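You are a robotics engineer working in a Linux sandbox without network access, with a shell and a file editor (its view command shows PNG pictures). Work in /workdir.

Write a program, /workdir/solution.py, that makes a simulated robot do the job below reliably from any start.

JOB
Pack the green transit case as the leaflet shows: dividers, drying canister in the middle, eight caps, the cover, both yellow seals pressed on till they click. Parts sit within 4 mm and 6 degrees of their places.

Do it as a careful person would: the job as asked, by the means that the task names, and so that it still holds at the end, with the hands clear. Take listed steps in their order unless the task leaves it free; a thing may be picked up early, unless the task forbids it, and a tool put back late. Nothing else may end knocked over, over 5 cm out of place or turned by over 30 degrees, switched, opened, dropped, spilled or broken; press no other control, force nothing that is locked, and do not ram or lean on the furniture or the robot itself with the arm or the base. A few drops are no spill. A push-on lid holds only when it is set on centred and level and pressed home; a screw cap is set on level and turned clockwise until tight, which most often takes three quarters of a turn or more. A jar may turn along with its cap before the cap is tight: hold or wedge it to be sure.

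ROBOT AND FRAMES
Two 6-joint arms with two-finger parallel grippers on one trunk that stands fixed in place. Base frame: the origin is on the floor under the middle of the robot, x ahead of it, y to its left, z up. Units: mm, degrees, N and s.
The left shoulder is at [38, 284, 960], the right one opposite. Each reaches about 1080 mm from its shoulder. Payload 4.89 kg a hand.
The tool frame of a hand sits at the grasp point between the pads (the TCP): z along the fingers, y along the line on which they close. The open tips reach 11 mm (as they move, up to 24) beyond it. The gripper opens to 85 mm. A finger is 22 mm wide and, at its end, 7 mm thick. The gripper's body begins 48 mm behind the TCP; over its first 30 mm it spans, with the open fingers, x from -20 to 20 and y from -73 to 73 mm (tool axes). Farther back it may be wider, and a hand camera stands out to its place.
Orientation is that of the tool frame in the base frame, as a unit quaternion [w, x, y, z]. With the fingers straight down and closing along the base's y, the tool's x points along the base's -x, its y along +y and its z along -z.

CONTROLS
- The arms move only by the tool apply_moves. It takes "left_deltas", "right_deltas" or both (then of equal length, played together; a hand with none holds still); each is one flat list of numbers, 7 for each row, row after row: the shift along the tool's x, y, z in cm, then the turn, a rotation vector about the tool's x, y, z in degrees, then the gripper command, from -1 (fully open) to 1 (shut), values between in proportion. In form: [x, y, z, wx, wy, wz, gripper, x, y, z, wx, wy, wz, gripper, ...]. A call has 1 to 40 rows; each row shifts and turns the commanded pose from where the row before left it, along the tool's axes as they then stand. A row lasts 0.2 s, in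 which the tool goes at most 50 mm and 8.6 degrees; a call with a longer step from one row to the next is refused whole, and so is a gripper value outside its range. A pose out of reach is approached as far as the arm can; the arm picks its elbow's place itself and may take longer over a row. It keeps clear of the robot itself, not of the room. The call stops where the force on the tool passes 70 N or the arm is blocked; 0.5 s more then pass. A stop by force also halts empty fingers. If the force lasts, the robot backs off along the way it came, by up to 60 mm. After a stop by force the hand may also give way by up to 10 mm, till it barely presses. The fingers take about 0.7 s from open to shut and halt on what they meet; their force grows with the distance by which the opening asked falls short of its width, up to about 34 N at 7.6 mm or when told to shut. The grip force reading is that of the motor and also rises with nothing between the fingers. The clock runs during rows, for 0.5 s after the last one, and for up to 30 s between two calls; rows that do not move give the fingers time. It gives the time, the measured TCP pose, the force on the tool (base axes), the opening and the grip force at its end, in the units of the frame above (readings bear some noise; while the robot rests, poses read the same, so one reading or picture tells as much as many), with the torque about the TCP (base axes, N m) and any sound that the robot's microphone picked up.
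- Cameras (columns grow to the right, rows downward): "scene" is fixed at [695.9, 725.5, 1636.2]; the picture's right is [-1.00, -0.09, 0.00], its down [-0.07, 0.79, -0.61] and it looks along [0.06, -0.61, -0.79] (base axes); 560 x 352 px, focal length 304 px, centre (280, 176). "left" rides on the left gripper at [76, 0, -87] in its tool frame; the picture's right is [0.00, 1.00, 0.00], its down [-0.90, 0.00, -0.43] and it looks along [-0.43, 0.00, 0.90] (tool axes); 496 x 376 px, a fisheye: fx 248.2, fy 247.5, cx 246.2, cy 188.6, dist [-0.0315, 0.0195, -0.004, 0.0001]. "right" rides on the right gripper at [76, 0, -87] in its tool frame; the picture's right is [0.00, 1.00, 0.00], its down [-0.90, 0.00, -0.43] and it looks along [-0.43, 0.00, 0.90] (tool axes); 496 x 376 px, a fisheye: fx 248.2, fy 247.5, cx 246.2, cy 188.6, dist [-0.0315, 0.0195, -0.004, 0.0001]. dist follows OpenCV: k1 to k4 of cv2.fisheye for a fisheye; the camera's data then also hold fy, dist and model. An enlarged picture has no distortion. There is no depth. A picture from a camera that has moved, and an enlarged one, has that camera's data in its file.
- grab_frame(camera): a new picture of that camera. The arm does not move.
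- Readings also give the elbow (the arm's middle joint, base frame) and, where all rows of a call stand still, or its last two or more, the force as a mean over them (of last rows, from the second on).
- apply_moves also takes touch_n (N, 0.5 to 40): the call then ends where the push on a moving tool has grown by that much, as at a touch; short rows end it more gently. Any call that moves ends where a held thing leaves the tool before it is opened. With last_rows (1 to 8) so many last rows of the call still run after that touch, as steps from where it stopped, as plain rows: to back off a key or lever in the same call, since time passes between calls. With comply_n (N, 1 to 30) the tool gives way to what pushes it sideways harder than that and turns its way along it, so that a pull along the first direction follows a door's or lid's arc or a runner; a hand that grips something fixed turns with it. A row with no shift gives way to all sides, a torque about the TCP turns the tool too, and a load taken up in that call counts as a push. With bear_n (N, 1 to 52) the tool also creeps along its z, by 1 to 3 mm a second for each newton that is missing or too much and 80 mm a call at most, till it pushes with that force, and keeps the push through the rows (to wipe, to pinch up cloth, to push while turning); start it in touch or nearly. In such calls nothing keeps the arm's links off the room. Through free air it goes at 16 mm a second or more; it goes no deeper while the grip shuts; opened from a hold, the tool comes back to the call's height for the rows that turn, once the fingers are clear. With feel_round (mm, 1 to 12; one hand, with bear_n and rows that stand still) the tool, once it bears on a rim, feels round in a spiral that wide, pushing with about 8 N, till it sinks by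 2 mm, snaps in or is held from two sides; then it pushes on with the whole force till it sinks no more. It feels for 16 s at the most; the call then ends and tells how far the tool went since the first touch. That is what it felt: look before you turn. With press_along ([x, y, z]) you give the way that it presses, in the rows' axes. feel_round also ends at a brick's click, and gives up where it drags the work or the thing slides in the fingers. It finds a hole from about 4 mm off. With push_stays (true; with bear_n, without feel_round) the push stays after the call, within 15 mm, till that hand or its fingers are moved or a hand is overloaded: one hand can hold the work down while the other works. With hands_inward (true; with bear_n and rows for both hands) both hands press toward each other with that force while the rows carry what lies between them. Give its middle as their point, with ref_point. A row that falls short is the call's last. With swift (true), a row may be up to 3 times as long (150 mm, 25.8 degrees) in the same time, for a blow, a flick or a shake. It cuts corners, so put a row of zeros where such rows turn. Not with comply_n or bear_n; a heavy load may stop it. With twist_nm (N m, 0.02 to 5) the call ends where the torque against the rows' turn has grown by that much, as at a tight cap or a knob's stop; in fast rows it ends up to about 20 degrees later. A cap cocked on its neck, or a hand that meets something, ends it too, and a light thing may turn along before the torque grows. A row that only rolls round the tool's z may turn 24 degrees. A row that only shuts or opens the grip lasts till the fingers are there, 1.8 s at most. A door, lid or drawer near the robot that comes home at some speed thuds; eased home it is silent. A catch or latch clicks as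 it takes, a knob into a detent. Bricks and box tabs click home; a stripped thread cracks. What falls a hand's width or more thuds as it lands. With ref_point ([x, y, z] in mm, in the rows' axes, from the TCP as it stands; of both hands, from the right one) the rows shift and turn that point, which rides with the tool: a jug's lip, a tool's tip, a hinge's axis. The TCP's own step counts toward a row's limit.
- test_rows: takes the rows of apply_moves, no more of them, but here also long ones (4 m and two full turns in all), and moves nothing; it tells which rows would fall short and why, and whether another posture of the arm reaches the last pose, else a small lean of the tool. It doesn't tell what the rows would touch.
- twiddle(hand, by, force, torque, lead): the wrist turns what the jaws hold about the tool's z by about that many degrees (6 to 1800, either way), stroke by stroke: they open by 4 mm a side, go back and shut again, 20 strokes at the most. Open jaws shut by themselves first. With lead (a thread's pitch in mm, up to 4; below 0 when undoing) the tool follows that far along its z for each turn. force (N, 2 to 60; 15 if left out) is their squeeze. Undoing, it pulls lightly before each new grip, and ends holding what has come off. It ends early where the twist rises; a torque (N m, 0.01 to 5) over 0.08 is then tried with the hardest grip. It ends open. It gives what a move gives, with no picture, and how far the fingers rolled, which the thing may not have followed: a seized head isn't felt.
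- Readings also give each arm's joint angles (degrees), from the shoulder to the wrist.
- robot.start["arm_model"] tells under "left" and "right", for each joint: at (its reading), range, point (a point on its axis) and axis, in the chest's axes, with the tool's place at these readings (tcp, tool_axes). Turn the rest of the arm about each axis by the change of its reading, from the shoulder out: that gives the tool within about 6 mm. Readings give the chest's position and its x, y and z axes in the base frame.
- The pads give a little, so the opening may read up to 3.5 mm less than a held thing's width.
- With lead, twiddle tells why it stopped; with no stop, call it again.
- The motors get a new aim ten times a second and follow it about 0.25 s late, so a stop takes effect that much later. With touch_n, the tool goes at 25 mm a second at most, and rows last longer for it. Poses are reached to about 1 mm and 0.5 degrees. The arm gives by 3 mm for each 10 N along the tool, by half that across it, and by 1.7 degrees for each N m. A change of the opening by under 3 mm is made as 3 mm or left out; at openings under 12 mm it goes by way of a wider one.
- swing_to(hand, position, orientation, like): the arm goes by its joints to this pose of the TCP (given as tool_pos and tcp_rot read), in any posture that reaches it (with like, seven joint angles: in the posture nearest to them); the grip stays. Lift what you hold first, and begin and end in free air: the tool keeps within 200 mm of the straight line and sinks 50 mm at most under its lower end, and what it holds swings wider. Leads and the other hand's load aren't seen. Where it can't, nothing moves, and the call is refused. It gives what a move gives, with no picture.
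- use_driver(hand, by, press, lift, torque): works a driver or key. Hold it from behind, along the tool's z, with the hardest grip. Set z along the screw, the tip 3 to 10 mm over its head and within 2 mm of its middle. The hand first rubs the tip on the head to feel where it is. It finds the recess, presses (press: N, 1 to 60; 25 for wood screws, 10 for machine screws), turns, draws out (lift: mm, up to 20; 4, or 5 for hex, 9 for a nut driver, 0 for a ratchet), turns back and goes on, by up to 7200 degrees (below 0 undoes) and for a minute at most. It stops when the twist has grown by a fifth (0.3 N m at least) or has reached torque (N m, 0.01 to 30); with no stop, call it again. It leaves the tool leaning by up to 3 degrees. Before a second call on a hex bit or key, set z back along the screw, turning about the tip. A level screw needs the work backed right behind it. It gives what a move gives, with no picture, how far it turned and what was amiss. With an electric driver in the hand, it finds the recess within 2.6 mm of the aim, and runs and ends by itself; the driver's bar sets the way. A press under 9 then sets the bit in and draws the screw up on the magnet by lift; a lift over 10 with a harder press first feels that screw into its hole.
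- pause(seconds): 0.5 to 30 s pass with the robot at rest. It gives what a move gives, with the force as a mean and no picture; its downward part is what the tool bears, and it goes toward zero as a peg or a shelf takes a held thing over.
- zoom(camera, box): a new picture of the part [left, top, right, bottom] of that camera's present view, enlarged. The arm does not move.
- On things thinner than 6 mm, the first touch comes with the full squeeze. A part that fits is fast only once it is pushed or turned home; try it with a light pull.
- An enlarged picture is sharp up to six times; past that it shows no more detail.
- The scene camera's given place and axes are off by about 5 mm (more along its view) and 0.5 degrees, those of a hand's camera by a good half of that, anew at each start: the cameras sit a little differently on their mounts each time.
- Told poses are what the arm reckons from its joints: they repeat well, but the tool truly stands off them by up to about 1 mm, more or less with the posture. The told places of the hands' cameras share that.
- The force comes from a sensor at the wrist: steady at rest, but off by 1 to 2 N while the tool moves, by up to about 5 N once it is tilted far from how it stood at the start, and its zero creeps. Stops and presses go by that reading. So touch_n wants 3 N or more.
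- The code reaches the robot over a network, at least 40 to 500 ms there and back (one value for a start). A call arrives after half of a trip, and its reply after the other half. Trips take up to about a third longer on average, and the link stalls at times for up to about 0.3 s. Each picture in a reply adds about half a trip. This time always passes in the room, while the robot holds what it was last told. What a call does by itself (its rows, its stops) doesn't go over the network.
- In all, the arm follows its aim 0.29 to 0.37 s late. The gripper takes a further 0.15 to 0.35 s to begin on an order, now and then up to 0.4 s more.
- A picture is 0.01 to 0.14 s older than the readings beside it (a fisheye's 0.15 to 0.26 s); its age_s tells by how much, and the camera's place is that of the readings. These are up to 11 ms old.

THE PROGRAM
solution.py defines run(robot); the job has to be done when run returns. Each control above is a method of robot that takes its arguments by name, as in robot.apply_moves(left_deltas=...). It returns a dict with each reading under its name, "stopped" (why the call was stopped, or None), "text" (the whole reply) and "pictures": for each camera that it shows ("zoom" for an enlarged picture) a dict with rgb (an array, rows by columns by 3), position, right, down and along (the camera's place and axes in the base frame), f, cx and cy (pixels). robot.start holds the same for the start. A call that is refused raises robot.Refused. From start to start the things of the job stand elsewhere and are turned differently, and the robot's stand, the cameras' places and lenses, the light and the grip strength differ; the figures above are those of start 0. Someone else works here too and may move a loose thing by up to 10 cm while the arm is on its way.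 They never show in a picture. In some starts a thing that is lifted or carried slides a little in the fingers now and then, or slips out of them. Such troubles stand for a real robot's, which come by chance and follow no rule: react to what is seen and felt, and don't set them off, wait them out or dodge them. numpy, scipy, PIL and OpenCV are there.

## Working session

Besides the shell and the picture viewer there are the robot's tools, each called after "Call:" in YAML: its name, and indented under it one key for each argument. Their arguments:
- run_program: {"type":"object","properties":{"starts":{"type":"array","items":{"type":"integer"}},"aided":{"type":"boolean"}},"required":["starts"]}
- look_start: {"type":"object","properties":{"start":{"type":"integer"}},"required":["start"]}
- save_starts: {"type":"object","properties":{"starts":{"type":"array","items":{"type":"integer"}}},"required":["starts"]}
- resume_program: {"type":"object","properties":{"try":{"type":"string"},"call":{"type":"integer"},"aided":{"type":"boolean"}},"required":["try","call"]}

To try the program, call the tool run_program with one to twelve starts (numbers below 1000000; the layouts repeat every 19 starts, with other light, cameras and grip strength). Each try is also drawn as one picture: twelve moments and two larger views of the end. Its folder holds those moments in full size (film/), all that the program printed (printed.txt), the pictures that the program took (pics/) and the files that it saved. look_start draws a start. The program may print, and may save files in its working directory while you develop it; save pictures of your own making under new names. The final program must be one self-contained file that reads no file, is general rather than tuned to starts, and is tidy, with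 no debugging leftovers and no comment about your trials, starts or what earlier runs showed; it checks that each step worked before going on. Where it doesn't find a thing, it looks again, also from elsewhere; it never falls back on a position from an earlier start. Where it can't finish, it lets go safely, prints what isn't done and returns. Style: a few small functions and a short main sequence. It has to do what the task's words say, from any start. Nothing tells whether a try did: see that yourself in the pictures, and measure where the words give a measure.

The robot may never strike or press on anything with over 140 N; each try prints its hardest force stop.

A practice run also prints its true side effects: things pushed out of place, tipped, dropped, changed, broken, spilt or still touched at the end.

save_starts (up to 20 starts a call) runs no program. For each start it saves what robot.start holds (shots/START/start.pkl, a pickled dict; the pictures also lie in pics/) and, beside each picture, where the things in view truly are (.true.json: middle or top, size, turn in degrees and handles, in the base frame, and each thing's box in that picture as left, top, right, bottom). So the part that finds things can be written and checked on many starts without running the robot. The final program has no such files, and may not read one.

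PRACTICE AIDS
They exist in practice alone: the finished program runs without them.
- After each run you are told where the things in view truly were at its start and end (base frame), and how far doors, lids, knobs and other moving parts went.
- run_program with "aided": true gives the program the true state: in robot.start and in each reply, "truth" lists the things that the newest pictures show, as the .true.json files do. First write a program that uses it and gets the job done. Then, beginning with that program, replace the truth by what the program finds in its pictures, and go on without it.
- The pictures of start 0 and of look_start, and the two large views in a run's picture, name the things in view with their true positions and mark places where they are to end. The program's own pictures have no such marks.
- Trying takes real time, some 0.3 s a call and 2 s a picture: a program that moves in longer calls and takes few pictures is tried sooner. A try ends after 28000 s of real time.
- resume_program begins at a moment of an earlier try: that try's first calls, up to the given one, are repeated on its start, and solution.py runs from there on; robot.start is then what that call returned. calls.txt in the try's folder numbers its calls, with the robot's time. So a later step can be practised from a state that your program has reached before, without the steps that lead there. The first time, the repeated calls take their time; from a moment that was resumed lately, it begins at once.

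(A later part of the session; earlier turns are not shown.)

```bash
cd /workdir/runs; for s in 4 5; do echo == $s; awk '/DROP/{f=1} f' 020_start$s/log.txt | grep -v "stock c\|stock seal\|stock w\|fit#" | cut -c1-230 | head -90; done; cat ../dev/t38.py; sed -n 150,162p 020_start2/calls.txt | cut -c1-250
```

```text
== 4
42 t141 DROP brown divider lift 49 tilt [-3.7  3.8  0. ]
43 t142 TROUBLE forced drop
58 t178 SEARCH brown divider truth [([757.0, 175.0, 767.0], -90.0, 0), ([812.0, 182.0, 779.0], -90.0, 0)]
67 t230 SEARCH found [812.3 181.2 755.9  -0.1  -0.2  90.3]err [ 0.2 -0.9 -0.1] yaw -90.0 tilt 0
67 t230  stock brown divider [758.3 174.9 744.    0.    0.  -89.9] err [ 1.3 -0.1  0. ] yaw -90.0 tilt 0
67 t230  stock brown divider [812.3 181.2 755.9  -0.1  -0.2  90.3] err [ 0.2 -0.9 -0.1] yaw -90.0 tilt 0
67 t230 PLAN brown divider [812.3 181.2 755.9  -0.1  -0.2  90.3] left tilt 29 w 3 roll 91 71 to [869.5 -47.9 746. ] cost 17.3
70 t242     l {'touch_n': 6} [812.7 200.9 830.9] F [-0.1 -0.2 -0.2] M [0.0, -0.01, 0.0] w 15.7  
72 t245     l {'touch_n': 6} [812.6 188.2 805.8] F [-0.5 -0.3 -0.2] M [0.01, -0.06, 0.0] w 15.7  
74 t247   grip 0 w 2.9 F [-0.5 -0.3 -0.1]
83 t267     l {'touch_n': 4} [869.4 -40.5 796.3] F [-0.7 -0.5  0.3] M [0.11, -0.07, 0.02] w 2.9  
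83 t267   LOWER gap 0.2
84 t268   grip 16.0 w 16.0 F [-0.5 -0.8 -0.4]
85 t270 PLAN brown divider [758.3 174.9 744.    0.    0.  -89.9] left tilt 35 w 3 roll 94 73 to [915.  -46.4 746. ] cost 23.9
89 t284     l {'touch_n': 6} [758.8 199.7 816.8] F [-0.5 -0.2 -0.8] M [-0.05, -0.03, 0.02] w 16.0  
91 t287     l {'touch_n': 6} [757.6 184.  794.1] F [-0.3 -0.3 -0.7] M [-0.02, -0.01, -0.01] w 16.0  
93 t289   grip 0 w 2.9 F [-0.5 -0.4 -0.7]
94 t292 DROP brown divider lift 94 tilt [ 0.2 -8.7  0. ]
95 t293 TROUBLE forced drop
110 t329 SEARCH brown divider truth [([781.0, 172.0, 757.0], -89.0, 90), ([870.0, -48.0, 769.0], -88.0, 0)]
119 t380 SEARCH found [758.2 171.3 759.3 -93.2   0.6 -88.8]err [ 0.1 -0.2  1. ] yaw -89.0 tilt 90
119 t380  stock brown divider [758.2 171.3 759.3 -93.2   0.6 -88.8] err [ 0.1 -0.2  1. ] yaw -89.0 tilt 90
119 t380 NOPLAN brown divider [758.2 171.3 759.3 -93.2   0.6 -88.8] [914.5 -46.2 746.    0.    0.   92.2]
119 t380 NOPLAN brown divider [758.2 171.3 759.3 -93.2   0.6 -88.8] [640.   0. 950. -45.   0.   0.]
119 t380 PLAN brown divider [758.2 171.3 759.3 -93.2   0.6 -88.8] left tilt 29 w 46 roll -104 -17 to [640.   0. 950.] cost 6.8
122 t390     l {'touch_n': 6} [785.6 115.4 807.3] F [-0.3 -0.3 -0.1] M [0.05, -0.06, -0.02] w 59.2  
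124 t394     l {'touch_n': 6} [783.  115.8 779.7] F [ 0.2 -0.3 -0.1] M [0.07, 0.0, -0.01] w 59.2  
126 t396     l {'touch_n': 3} [783.4 115.5 777. ] F [-0.4  0.   0.5] M [0.03, -0.08, -0.01] w 59.2 stopped in row 5 (left hand): the force on the tool changed by as much 
127 t398   grip 42 w 41.3 F [ 1.5 -0.6  4.3]
128 t400   grip 59.0 w 59.2 F [-0.3 -0.1 -0.6]
128 t400 TROUBLE the fingers did not close on the brown divider
143 t434 SEARCH brown divider truth [([779.0, 172.0, 757.0], -90.0, 90), ([870.0, -48.0, 769.0], -88.0, 0)]
152 t486 SEARCH found [756.8 171.7 758.2  92.2  -0.3  90.3]err [ 0.8 -0.1  0.3] yaw -90.0 tilt 90
152 t486  stock brown divider [756.8 171.7 758.2  92.2  -0.3  90.3] err [ 0.8 -0.1  0.3] yaw -90.0 tilt 90
152 t486 NOPLAN brown divider [756.8 171.7 758.2  92.2  -0.3  90.3] [914.8 -46.1 746.    0.    0.   92.4]
152 t486 PLAN brown divider [756.8 171.7 758.2  92.2  -0.3  90.3] right tilt -29 w 46 roll 117 14 to [640.   0. 950.] cost 11.9
152 t486 PLAN brown divider [756.8 171.7 758.2  92.2  -0.3  90.3] left tilt 29 w 46 roll -103 -17 to [640.   0. 950.] cost 6.9
155 t496     l {'touch_n': 6} [781.9 115.9 807.4] F [-0.3 -0.3  0.3] M [0.05, -0.06, -0.01] w 59.2  
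157 t500     l {'touch_n': 6} [780.5 115.8 779.4] F [-0.4 -0.4  0.2] M [0.07, -0.07, -0.02] w 59.2  
159 t502     l {'touch_n': 3} [780.5 116.  776.3] F [-0.2 -0.9  1. ] M [0.12, -0.04, -0.01] w 59.2 stopped in row 6 (left hand): the force on the tool changed by as much 
160 t504   grip 42 w 42.4 F [-0.6 -0.3  4.5]
161 t509 PLAN brown divider [639.6  -0.7 947.9  45.1  -0.2   0.5] right tilt -22 w 3 roll -12 98 to [914.8 -46.1 746. ] cost 10.6
163 t514 TROUBLE the brown divider is not where it was
167 t532     l {'touch_n': 4} [780.4 115.9 781.2] F [ 0.  -0.4  0.9] M [0.04, -0.09, 0.0] w 41.9 stopped in row 17 (left hand): the force on the tool changed by as muc 
167 t532   LOWER gap 5.3
168 t534   grip 59.0 w 59.2 F [-0.7 -0.5  0.3]
184 t570 SEARCH brown divider truth [([778.0, 172.0, 757.0], -89.0, 90), ([870.0, -48.0, 769.0], -88.0, 0)]
193 t622 SEARCH found [755.  171.  757.1  89.4  -0.3  91.2]err [-0.  -0.5  0.3] yaw -89.0 tilt 90
193 t622  stock brown divider [755.  171.  757.1  89.4  -0.3  91.2] err [-0.  -0.5  0.3] yaw -89.0 tilt 90
193 t622 NOPLAN brown divider [755.  171.  757.1  89.4  -0.3  91.2] [914.8 -46.4 746.    0.    0.   92.3]
193 t622 PLAN brown divider [755.  171.  757.1  89.4  -0.3  91.2] right tilt -29 w 46 roll 117 14 to [640.   0. 950.] cost 8.4
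193 t622 PLAN brown divider [755.  171.  757.1  89.4  -0.3  91.2] left tilt 29 w 46 roll -104 -17 to [640.   0. 950.] cost 5.1
196 t633     l {'touch_n': 6} [779.7 114.8 807.7] F [-0.1 -0.4  0.1] M [0.07, -0.01, 0.01] w 59.2  
198 t636     l {'touch_n': 6} [779.4 116.1 778.4] F [-0.7 -0.8  0.1] M [0.11, -0.1, 0.0] w 59.2  
200 t639     l {'touch_n': 3} [779.4 116.  775.4] F [-0.9 -0.2  1. ] M [0.05, -0.11, 0.01] w 59.2 stopped in row 7 (left hand): the force on the tool changed by as much 
201 t640   grip 42 w 46.1 F [-1.3 -0.1  5.5]
202 t645 PLAN brown divider [639.1   1.4 947.7  45.1  -0.1  -0.1] right tilt -22 w 3 roll -11 98 to [914.8 -46.4 746. ] cost 10.6
205 t653     r {'touch_n': 6} [ 654.2  -53.9 1001.9] F [ 0.4 -0.9  0.3] M [0.11, 0.0, -0.01] w 16.3  
207 t656     r {'touch_n': 6} [643.4 -34.1 983.7] F [ 0.2 -0.6  0.3] M [0.08, 0.01, 0.01] w 16.3  
209 t659   grip 0 w 3.2 F [ 0.1 -1.2  0.3]
210 t661   grip 59.0 w 59.2 F [-0.5 -0.7 -0.3]
221 t690     r {'touch_n': 4} [915.2 -49.3 796.9] F [ 0.9 -0.3  1. ] M [0.03, 0.0, 0.0] w 2.9  
221 t690   LOWER gap -0.3
222 t692   grip 16.0 w 16.0 F [ 0.2 -0.3  1. ]
223 t694 PLAN white divider [893.3 175.1 744.    0.    0.  -89.9] left tilt 15 w 3 roll 87 -23 to [892.  -24.1 746. ] cost 21.8
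227 t708     l {'touch_n': 6} [892.6 185.4 821.8] F [-0.4 -0.4 -0.2] M [0.03, -0.04, 0.0] w 16.0  
229 t711     l {'touch_n': 6} [893.1 177.8 794.3] F [-0.6 -0.1 -0.2] M [0.01, -0.08, 0.01] w 16.0  
231 t714   grip 0 w 2.9 F [-0.7 -0.4  0.1]
232 t716 DROP white divider lift 87 tilt [ 3.9  1.  -0. ]
233 t717     l {} [872.6 188.8 895.4] F [-0.3 -0.4 -0.4] M [0.05, -0.03, -0.02] w 12.8  ['heard: thud']
233 t717 TROUBLE forced drop
248 t754 SEARCH white divider truth [([847.0, 175.0, 767.0], -90.0, 0), ([873.0, 186.0, 779.0], -92.0, 0)]
257 t808 SEARCH found [873.9 185.5 755.3   0.2  -0.4  88.2]err [ 0.9 -0.7 -0.7] yaw -92.0 tilt 0
257 t808 NOPLAN white divider [848.3 175.  744.    0.    0.  -89.9] [ 891.3  -24.8  746.     0.     0.  -177.8]
257 t808 PLAN white divider [873.9 185.5 755.3   0.2  -0.4  88.2] left tilt 15 w 3 roll 89 -23 to [891.3 -24.8 746. ] cost 21.2
260 t819     l {'touch_n': 6} [874.4 195.3 833.5] F [-0.3 -0.2  0.1] M [0.04, -0.04, -0.01] w 16.3  
262 t822     l {'touch_n': 6} [873.7 188.  805. ] F [-0.1 -0.7 -0.1] M [0.1, 0.01, -0.02] w 16.3  
264 t824   grip 0 w 2.9 F [-0.2 -0.5 -0.3]
273 t845     l {'touch_n': 4} [889.1 -25.8 795.1] F [-0.7 -0.7  2.8] M [0.16, -0.07, 0.0] w 2.9  
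273 t845   LOWER gap -0.1
274 t847   grip 16.0 w 16.0 F [-0.3 -0.9 -0.6]
275 t849 PLAN white divider [848.3 175.  744.    0.    0.  -89.9] left tilt 22 w 3 roll 89 -26 to [893.2 -69.8 746. ] cost 29.3
279 t863     l {'touch_n': 6} [848.  191.2 819.9] F [-0.4 -0.8 -0.1] M [0.09, -0.04, -0.01] w 16.0  
281 t866     l {'touch_n': 6} [848.3 179.  794.5] F [-0.2 -0.7 -0.3] M [0.07, 0.0, -0.02] w 16.0  
283 t868   grip 0 w 2.9 F [-0.5 -0.7 -0.3]
284 t870 DROP white divider lift 103 tilt [2.6 5.7 0. ]
285 t872     l {} [846.8 179.  912.7] F [ 0.1 -0.2 -0.7] M [0.0, 0.02, -0.05] w 12.8  ['heard: thud']
285 t872 TROUBLE forced drop
300 t908 SEARCH white divider truth [([869.0, 181.0, 757.0], -89.0, 90), ([891.0, -25.0, 769.0], 2.0, 0)]
309 t961 SEARCH found [846.9 180.8 758.  -90.9   0.1 -89.3]err [0.9 0.1 0.6] yaw -89.0 tilt 90
== 5
42 t130 DROP brown divider lift 113 tilt [14.7  4.1  0. ]
43 t132 TROUBLE forced drop
58 t164 SEARCH brown divider truth [([707.0, 125.0, 767.0], -90.0, 0), ([769.0, 120.0, 757.0], -93.0, 90)]
67 t211 SEARCH found [745.6 121.1 757.8  90.7  -0.2  87.6]err [-0.4  0.2  0.5] yaw -93.0 tilt 90
67 t211  stock brown divider [707.5 124.2 744.    0.    0.  -89.9] err [ 0.5 -0.8  0. ] yaw -90.0 tilt 0
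67 t211  stock brown divider [745.6 121.1 757.8  90.7  -0.2  87.6] err [-0.4  0.2  0.5] yaw -93.0 tilt 90
67 t211 NOPLAN brown divider [745.6 121.1 757.8  90.7  -0.2  87.6] [826.2 -88.8 746.    0.    0.   96.7]
67 t211 PLAN brown divider [707.5 124.2 744.    0.    0.  -89.9] right tilt 0 w 3 roll 121 -83 to [826.2 -88.8 746. ] cost 16.2
70 t222     r {'touch_n': 6} [708.2 124.4 819.6] F [-0.1  0.   0.4] M [-0.02, -0.01, 0.01] w 16.5  
72 t225     r {'touch_n': 6} [706.6 122.9 792. ] F [-0.3  0.   0.7] M [0.0, -0.04, -0.02] w 16.5  
74 t226   grip 0 w 2.8 F [ 0.1 -0.3  0.8]
83 t247     r {'touch_n': 4} [826.7 -86.2 794.5] F [-0.2 -0.3  2.4] M [0.12, 0.0, 0.0] w 2.8  
83 t247   LOWER gap 0.5
84 t249   grip 16.0 w 16.0 F [-0.4  0.2  0.5]
85 t251 NOPLAN brown divider [745.6 121.1 757.8  90.7  -0.2  87.6] [871.5 -84.1 746.    0.    0.   96.7]
85 t251 NOPLAN brown divider [745.6 121.1 757.8  90.7  -0.2  87.6] [640.   0. 950. -45.   0.   0.]
85 t251 NOPLAN brown divider [745.6 121.1 757.8  90.7  -0.2  87.6] [640.   0. 950.  45.   0.   0.]
89 t262     r {'touch_n': 5} [764.9  35.4 780.6] F [-0.3 -0.1  0.4] M [0.01, -0.03, -0.01] w 0.0  
90 t265     r {'touch_n': 8} [766.9  78.4 780.5] F [-0.2 -0.5 -0.5] M [0.07, -0.02, 0.0] w 0.0  
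91 t267 TROUBLE no hand can take the brown divider to its place
106 t300 SEARCH brown divider truth [([827.0, -88.0, 769.0], 96.0, 0), ([770.0, 155.0, 757.0], -93.0, 90)]
115 t349 SEARCH found [747.  155.8 757.7  90.9  -0.7  87.4]err [-0.  -0.3  0.3] yaw -93.0 tilt 90
115 t349  stock brown divider [747.  155.8 757.7  90.9  -0.7  87.4] err [-0.  -0.3  0.3] yaw -93.0 tilt 90
115 t349 NOPLAN brown divider [747.  155.8 757.7  90.9  -0.7  87.4] [871.  -83.7 746.    0.    0.   96.6]
115 t349 NOPLAN brown divider [747.  155.8 757.7  90.9  -0.7  87.4] [640.   0. 950. -45.   0.   0.]
115 t349 PLAN brown divider [747.  155.8 757.7  90.9  -0.7  87.4] left tilt 29 w 46 roll -94 -14 to [640.   0. 950.] cost 8.6
118 t358     l {'touch_n': 6} [773.5 211.1 808.1] F [ 0.  -0.1 -0.3] M [0.03, 0.0, 0.03] w 59.2  
120 t361     l {'touch_n': 6} [773.2 211.2 780.4] F [0.3 0.5 0.2] M [-0.07, 0.04, 0.02] w 59.2  
122 t364     l {'touch_n': 3} [773.  211.1 771.3] F [ 0.3  0.1 -0.2] M [-0.01, 0.04, 0.02] w 59.2  
123 t366   grip 42 w 46.0 F [0.5 0.1 0.1]
124 t368 DROP brown divider lift 92 tilt [-1.9  6.5  0. ]
125 t369 TROUBLE forced drop
140 t399 SEARCH brown divider truth [([827.0, -88.0, 769.0], 96.0, 0), ([761.0, 160.0, 757.0], -96.0, 90)]
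149 t452 SEARCH found [737.7 162.5 757.9 -91.2   0.4 -96.5]err [-0.4 -0.1  0.4] yaw -96.0 tilt 90
149 t452  stock brown divider [737.7 162.5 757.9 -91.2   0.4 -96.5] err [-0.4 -0.1  0.4] yaw -96.0 tilt 90
149 t452 NOPLAN brown divider [737.7 162.5 757.9 -91.2   0.4 -96.5] [871.1 -83.7 746.    0.    0.   96.6]
149 t452 NOPLAN brown divider [737.7 162.5 757.9 -91.2   0.4 -96.5] [640.   0. 950. -45.   0.   0.]
149 t452 PLAN brown divider [737.7 162.5 757.9 -91.2   0.4 -96.5] left tilt 29 w 46 roll -89 -14 to [640.   0. 950.] cost 7.8
152 t461     l {'touch_n': 6} [768.1 216.5 808.1] F [ 0.7 -0.5  0.3] M [0.07, 0.09, -0.01] w 58.8  
154 t464     l {'touch_n': 6} [767.4 215.7 779.6] F [ 0.4 -0.1 -0.3] M [0.03, 0.06, 0.01] w 58.8  
156 t467     l {'touch_n': 3} [766.5 215.8 770.9] F [ 0.7 -0.3 -0.2] M [0.06, 0.11, 0.0] w 58.8  
157 t468   grip 42 w 46.0 F [ 0.9 -0.3 -0.3]
158 t473 PLAN brown divider [639.3   0.6 949.8  44.8   0.   -0.1] right tilt 0 w 3 roll 11 -83 to [871.1 -83.7 746. ] cost 2.1
161 t480     r {'touch_n': 6} [ 638.3  -53.2 1003.8] F [-0.2 -0.4  0.4] M [0.01, -0.01, -0.03] w 16.0  
163 t483     r {'touch_n': 6} [639.2 -34.  983.7] F [-0.1 -0.6  0. ] M [0.06, 0.0, -0.02] w 16.0  
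165 t484   grip 0 w 3.2 F [-0.5  0.3  0.2]
166 t486   grip 59.0 w 59.2 F [ 0.3 -0.6 -2. ]
177 t511     r {'touch_n': 4} [871.3 -83.7 794.9] F [-0.4  0.6  1.9] M [-0.01, -0.01, -0.01] w 2.8  
177 t511   LOWER gap 0.2
178 t512   grip 16.0 w 16.0 F [0.  0.7 0.3]
179 t515 PLAN white divider [842.5 124.5 744.    0.    0.  -89.9] left tilt 8 w 3 roll 81 -31 to [846.4 -64.5 746. ] cost 20.6
183 t532     l {'touch_n': 6} [842.4 130.4 820.8] F [ 0.7 -0.3 -0.1] M [0.04, 0.12, -0.02] w 15.5  
185 t534     l {'touch_n': 6} [843.  126.6 793.6] F [ 0.3 -0.3  0. ] M [0.02, 0.04, -0.04] w 15.5  
187 t536   grip 0 w 2.8 F [ 0.4 -0.3  0. ]
188 t538 DROP white divider lift 79 tilt [ -5.3 -10.    0. ]
189 t539 TROUBLE forced drop
204 t573 SEARCH white divider truth [([800.0, 125.0, 767.0], -90.0, 9), ([850.0, 127.0, 779.0], -89.0, 0)]
213 t624 SEARCH found [849.3 126.7 756.1   0.3   0.1  91.2]err [-0.5 -0.2  0.1] yaw -89.0 tilt 0
213 t624 PLAN white divider [849.3 126.7 756.1   0.3   0.1  91.2] left tilt 15 w 3 roll 82 -31 to [845.9 -63.6 746. ] cost 15.0
216 t634     l {'touch_n': 6} [849.5 137.4 833.3] F [ 0.3  0.4 -0.5] M [-0.07, 0.04, -0.03] w 16.0  
218 t637     l {'touch_n': 6} [849.9 129.8 806.4] F [ 0.2  0.  -0.7] M [-0.03, 0.03, -0.03] w 16.0  
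220 t639   grip 0 w 2.8 F [ 0.5 -0.3 -0.4]
229 t655     l {'touch_n': 4} [844.9 -63.1 830.3] F [ 1.3 -1.2  0.4] M [0.18, 0.28, 0.04] w 2.8 stopped in row 16 (left hand): the force on the tool changed by as muc 
229 t655   LOWER gap 36.2
233 t660     l {'touch_n': 4} [845.7 -63.4 841.4] F [-0.7 -0.6  2. ] M [0.19, 0.37, 0.09] w 2.8 stopped in row 11 (left hand): the force on the tool changed by as muc 
233 t660   LOWER gap 47.4
237 t669     l {'touch_n': 4} [844.4 -62.8 796.2] F [ 1.8 -1.2  1.3] M [0.18, 0.25, 0.06] w 2.8 stopped in row 28 (left hand): the force on the tool changed by as muc 
237 t669   LOWER gap 1.9
238 t670   grip 16.0 w 16.0 F [ 1.8 -1.5  1. ]
239 t672 PLAN white divider [797.5 124.4 744.    0.    0.  -89.9] right tilt 15 w 3 roll -65 6 to [ 851.1 -108.3  746. ] cost 24.2
243 t689     r {'touch_n': 6} [799.5 114.8 821.1] F [ 0.2 -0.4  0.1] M [0.06, 0.04, 0.01] w 16.0  
245 t692     r {'touch_n': 6} [802.8 122.  794. ] F [0.2 0.  0.1] M [0.01, 0.02, 0.0] w 16.0  
247 t694   grip 0 w 3.5 F [-9.1 -1.6  1.6]
248 t696 DROP white divider lift 88 tilt [10.3  0.4  0. ]
249 t698 TROUBLE forced drop
264 t732 SEARCH white divider truth [([764.0, 118.0, 757.0], -93.0, 90), ([847.0, -62.0, 769.0], 7.0, 0)]
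291 t826 SEARCH failed
291 t826 TROUBLE no white divider is to be seen
305 t852 SEARCH white divider truth [([764.0, 118.0, 757.0], -93.0, 90), ([847.0, -62.0, 769.0], 7.0, 0)]
332 t947 SEARCH failed
332 t947 TROUBLE no white divider is to be seen
346 t973 SEARCH white divider truth [([764.0, 118.0, 757.0], -93.0, 90), ([847.0, -62.0, 769.0], 7.0, 0)]
373 t1065 SEARCH failed
373 t1065 TROUBLE no white divider is to be seen
387 t1092 SEARCH white divider truth [([764.0, 118.0, 757.0], -93.0, 90), ([847.0, -62.0, 769.0], 7.0, 0)]
414 t1182 SEARCH failed
414 t1182 TROUBLE no white divider is to be seen
428 t1209 SEARCH white divider truth [([764.0, 118.0, 757.0], -93.0, 90), ([847.0, -62.0, 769.0], 7.0, 0)]
455 t1307 SEARCH failed
455 t1307 TROUBLE no white divider is to be seen
exec(open('/workdir/dev/lib.py').read())
ims=[]
for a in sys.argv[1:]:
    run,lo,hi=a.split(','); D=Data(run)
    for i,r in enumerate(D.d['views']):
        if int(lo)<=r['n']<=int(hi): ims.append(r['pic']['rgb']); print(run,i,r['n'])
save(ims,3)
150 492.0 s grab_frame
151 497.6 s apply_moves
152 497.9 s grab_frame
153 500.7 s apply_moves
154 501.1 s grab_frame
155 503.0 s apply_moves
156 504.7 s apply_moves
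157 509.5 s apply_moves
158 514.4 s apply_moves
159 514.7 s grab_frame
160 517.1 s apply_moves
161 520.7 s apply_moves
162 525.2 s apply_moves
```

```bash
cd /workdir/dev; cat lib.py; python3 t38.py 020_start5,264,292; awk '$1>=264 && $1<=291' ../runs/020_start5/log.txt | cut -c1-200; awk '$1>=309' ../runs/020_start4/log.txt | grep -v "stock c\|stock seal\|fit#" | cut -c1-200
```

```text
import warnings; warnings.simplefilter('ignore')
import pickle,sys,time
exec(open('/workdir/dev/p1.py').read()+open('/workdir/dev/p2.py').read())
np.set_printoptions(precision=2,suppress=True,linewidth=200)
NAME={CASE:'transit case',COVER:'transit case cover',BROWN:'brown divider',WHITE:'white divider',CAP:'white-banded cap',CANISTER:'drying canister',SEAL:'yellow seal'}
def show(T): return np.r_[T[:3,3],Rotation.from_matrix(T[:3,:3]).as_euler('xyz',degrees=True)]
class FA: pass
COL={'bench':(90,130,200),'green':(40,130,40),'white':(255,255,255),'black':(0,0,0),'orange':(255,60,0),'yellow':(255,255,0)}
def paint(v): return (sum(v.colours[c][...,None]*np.array(COL[c]) for c in COL)*(0.5+0.5*v.clear[...,None])).astype(np.uint8)
class Data:
    def __init__(s,run):
        s.d=pickle.load(open(f'/workdir/runs/{run}/data.pkl','rb')); s.fits=s.d['fits']; s.mount={}; s.shade={}
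        for f in s.fits:
            for i,t,m in f['views']: s.mount[s.d['views'][i]['side']]=m
    def view(s,i,told=None):
        r=s.d['views'][i]; a=FA(); a.side=r['side']; a.tool=r['tool']; a.width=r['width']; a.mount=s.mount.get(a.side,np.eye(4)); a.load=None; a.bench_shade=s.shade.get(a.side)
        v=View(r['pic'],a); s.shade[a.side]=a.bench_shade; v.truth=r["truth"]; v.n=r['n']
        if told is not None: v.told=told
        return v
    def draw(s,k,scale=4,half=60,place=None):
        f=s.fits[k]; kind=globals()[f['kind']]; place=f['end'] if place is None else place
        return [overlay(kind,place,s.view(i,t),scale,half,[Thing(globals()[n],p) for n,p in f['hiders']]) for i,t,m in f['views']]
def overlay(kind,place,v,scale=4,half=60,hiders=(),painted=False):
    c=v.pixels(moved(place,kind.middle)).round().astype(int); o=c-half
    src=paint(v) if painted else v.lens['rgb']
    im=cv2.warpAffine(src,np.array([[scale,0,-o[0]*scale],[0,scale,-o[1]*scale]],float),(2*half*scale,2*half*scale),flags=cv2.INTER_CUBIC)
    im=np.clip(255*(im/255.)**0.7,0,255).astype(np.uint8)
    e=outline(kind,place,v,2,hiders)
    for r in e:
        p=v.pixels(moved(place,r[:3])); ok=r[7]>0 and abs((p-r[3:5])@r[5:7])<1.2
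        cv2.circle(im,tuple(((p-o)*scale).round().astype(int).tolist()),1,(0,255,0) if ok else (255,0,0),-1)
    return im
def save(ims,cols=3,name='a.png'):
    h=max(i.shape[0] for i in ims); w=max(i.shape[1] for i in ims); M=np.zeros(((len(ims)+cols-1)//cols*h,cols*w,3),np.uint8)
    for k,i in enumerate(ims): M[k//cols*h:k//cols*h+i.shape[0],k%cols*w:k%cols*w+i.shape[1]]=i
    cv2.imwrite('/workdir/dev/'+name,M[...,::-1])
020_start5 100 266
020_start5 101 268
020_start5 102 270
020_start5 103 272
020_start5 104 275
020_start5 105 277
020_start5 106 279
020_start5 107 281
020_start5 108 284
020_start5 109 286
020_start5 110 288
020_start5 111 290
264 t732 SEARCH white divider truth [([764.0, 118.0, 757.0], -93.0, 90), ([847.0, -62.0, 769.0], 7.0, 0)]
273 t778   fit#239 white divider [100, 101, 102, 103] q0.47 d [ 0.5  5.2  5.   5.1 -0.3  0.4] yaw87.5 err [ 205.5 -221.9   -2.6] yaw 7.0 tilt 0
273 t778   fit#240 white divider [100, 101, 102, 103] q0.46 d [-0.2 -0.9 -0.8 -3.9  3.9  0.4] yaw87.5 err [ 206.3 -222.    -2.8] yaw 7.0 tilt 0
273 t778   fit#241 white divider [100, 101, 102, 103] q0.46 d [-2.1  0.9  1.2 -1.3 -0.5  5.1] yaw87.5 err [ 205.7 -221.9   -2.7] yaw 7.0 tilt 0
273 t778   fit#242 white divider [100, 101, 102, 103] q0.46 d [ 1.2 -1.1 -1.4 -3.3 -0.6  4.2] yaw87.5 err [ 206.3 -222.    -2.8] yaw 7.0 tilt 0
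273 t778   fit#243 white divider [100, 101, 102, 103] q0.47 d [-3.3 -0.1  0.1 -4.2  1.3  3.2] yaw87.5 err [ 206.1 -222.    -2.9] yaw 7.0 tilt 0
282 t802   fit#244 white divider [104, 105, 106, 107] q0.01 d [ 0.4  2.4  0.9 -0.1  1.8 -5.1] yaw-94.9 err [35.9  5.4 10.8] yaw -93.0 tilt 90
282 t802   fit#245 white divider [104, 105, 106, 107] q0.08 d [ 8.1 -0.7 -0.6  7.7  3.7  0.9] yaw-66.4 err [61.9 -6.  15.2] yaw -93.0 tilt 90
282 t802   fit#246 white divider [104, 105, 106, 107] q0.08 d [-1.2  3.9 -2.7  5.2  4.7  2.5] yaw-64.1 err [44.9  6.2 16.9] yaw -93.0 tilt 90
282 t802   fit#247 white divider [104, 105, 106, 107] q0.02 d [-0.1 -1.5 -0.3  2.8  0.2 -3.1] yaw-106.9 err [44.8  2.7  8.6] yaw -93.0 tilt 90
282 t802   fit#248 white divider [104, 105, 106, 107] q0.07 d [ 0.1  6.3 -2.2  4.4 -5.6  2.6] yaw-69.1 err [38.1 14.2  8.4] yaw -93.0 tilt 90
291 t826   fit#249 white divider [108, 109, 110, 111] q0.00 d [-0.8 -0.3 -0.  -2.  -3.2  0.9] yaw-90.1 err [-212.  -368.6   62.4] yaw 7.0 tilt 0
291 t826   fit#250 white divider [108, 109, 110, 111] q0.05 d [ -1.2   6.   -4.2   1.2   4.  -14.3] yaw-73.9 err [-250.6 -356.7   46.5] yaw 7.0 tilt 0
291 t826   fit#251 white divider [108, 109, 110, 111] q0.13 d [ -0.4   1.9  -0.5 -16.9  -0.1   0.3] yaw-91.0 err [-243.8 -347.    70.4] yaw 7.0 tilt 0
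291 t826   fit#252 white divider [108, 109, 110, 111] q0.08 d [-1.  -0.7 -4.5  3.   9.1 -3.9] yaw-9.0 err [-198.1 -356.4   48.3] yaw 7.0 tilt 0
291 t826   fit#253 white divider [108, 109, 110, 111] q0.11 d [ 0.6  4.1 -2.  -0.6 -0.2 -3.2] yaw-86.3 err [-243.5 -329.9   53.2] yaw 7.0 tilt 0
291 t826 SEARCH failed
291 t826 TROUBLE no white divider is to be seen
309 t961 SEARCH found [846.9 180.8 758.  -90.9   0.1 -89.3]err [0.9 0.1 0.6] yaw -89.0 tilt 90
309 t961  stock white divider [846.9 180.8 758.  -90.9   0.1 -89.3] err [0.9 0.1 0.6] yaw -89.0 tilt 90
309 t961 NOPLAN white divider [846.9 180.8 758.  -90.9   0.1 -89.3] [ 893.1  -69.7  746.     0.     0.  -177.8]
309 t961 NOPLAN white divider [846.9 180.8 758.  -90.9   0.1 -89.3] [640.   0. 950. -45.   0.   0.]
309 t961 PLAN white divider [846.9 180.8 758.  -90.9   0.1 -89.3] left tilt 29 w 46 roll -94 -14 to [640.   0. 950.] cost 4.2
312 t971     l {'touch_n': 6} [869.8 239.2 807.9] F [-0.4 -0.9  0.2] M [0.12, -0.05, -0.02] w 59.2  
314 t974     l {'touch_n': 6} [869.5 236.7 779.9] F [ 0.  -0.9  0.1] M [0.14, 0.01, -0.02] w 59.2  
316 t978     l {'touch_n': 3} [869.5 237.  770.8] F [-0.1 -0.6 -0.1] M [0.09, -0.03, -0.02] w 59.2  
317 t980   grip 42 w 46.1 F [ 0.1 -0.6  1.2]
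318 t985 PLAN white divider [639.5   0.2 948.7  45.2   0.   -0.2] right tilt 8 w 3 roll 19 12 to [893.1 -69.7 746. ] cost 4.8
321 t993     r {'touch_n': 6} [ 634.9  -53.2 1002.9] F [ 0.  -1.6  0.2] M [0.24, -0.02, 0.06] w 16.0  
323 t996     r {'touch_n': 6} [638.2 -33.8 983.3] F [ 0.2 -1.5  0.7] M [0.16, -0.03, 0.08] w 16.0  
325 t998   grip 0 w 2.9 F [ 0.2 -1.5  0.7]
326 t1000   grip 59.0 w 58.9 F [-0.5 -1.2 -0.9]
337 t1026     r {'touch_n': 4} [890.8 -69.3 794.8] F [ 0.1 -0.5  2.4] M [0.09, -0.11, 0.02] w 2.9  
337 t1026   LOWER gap 0.1
338 t1027   grip 16.0 w 16.0 F [ 0.1 -0.3  0.7]
341 t1039 cpu 221
```

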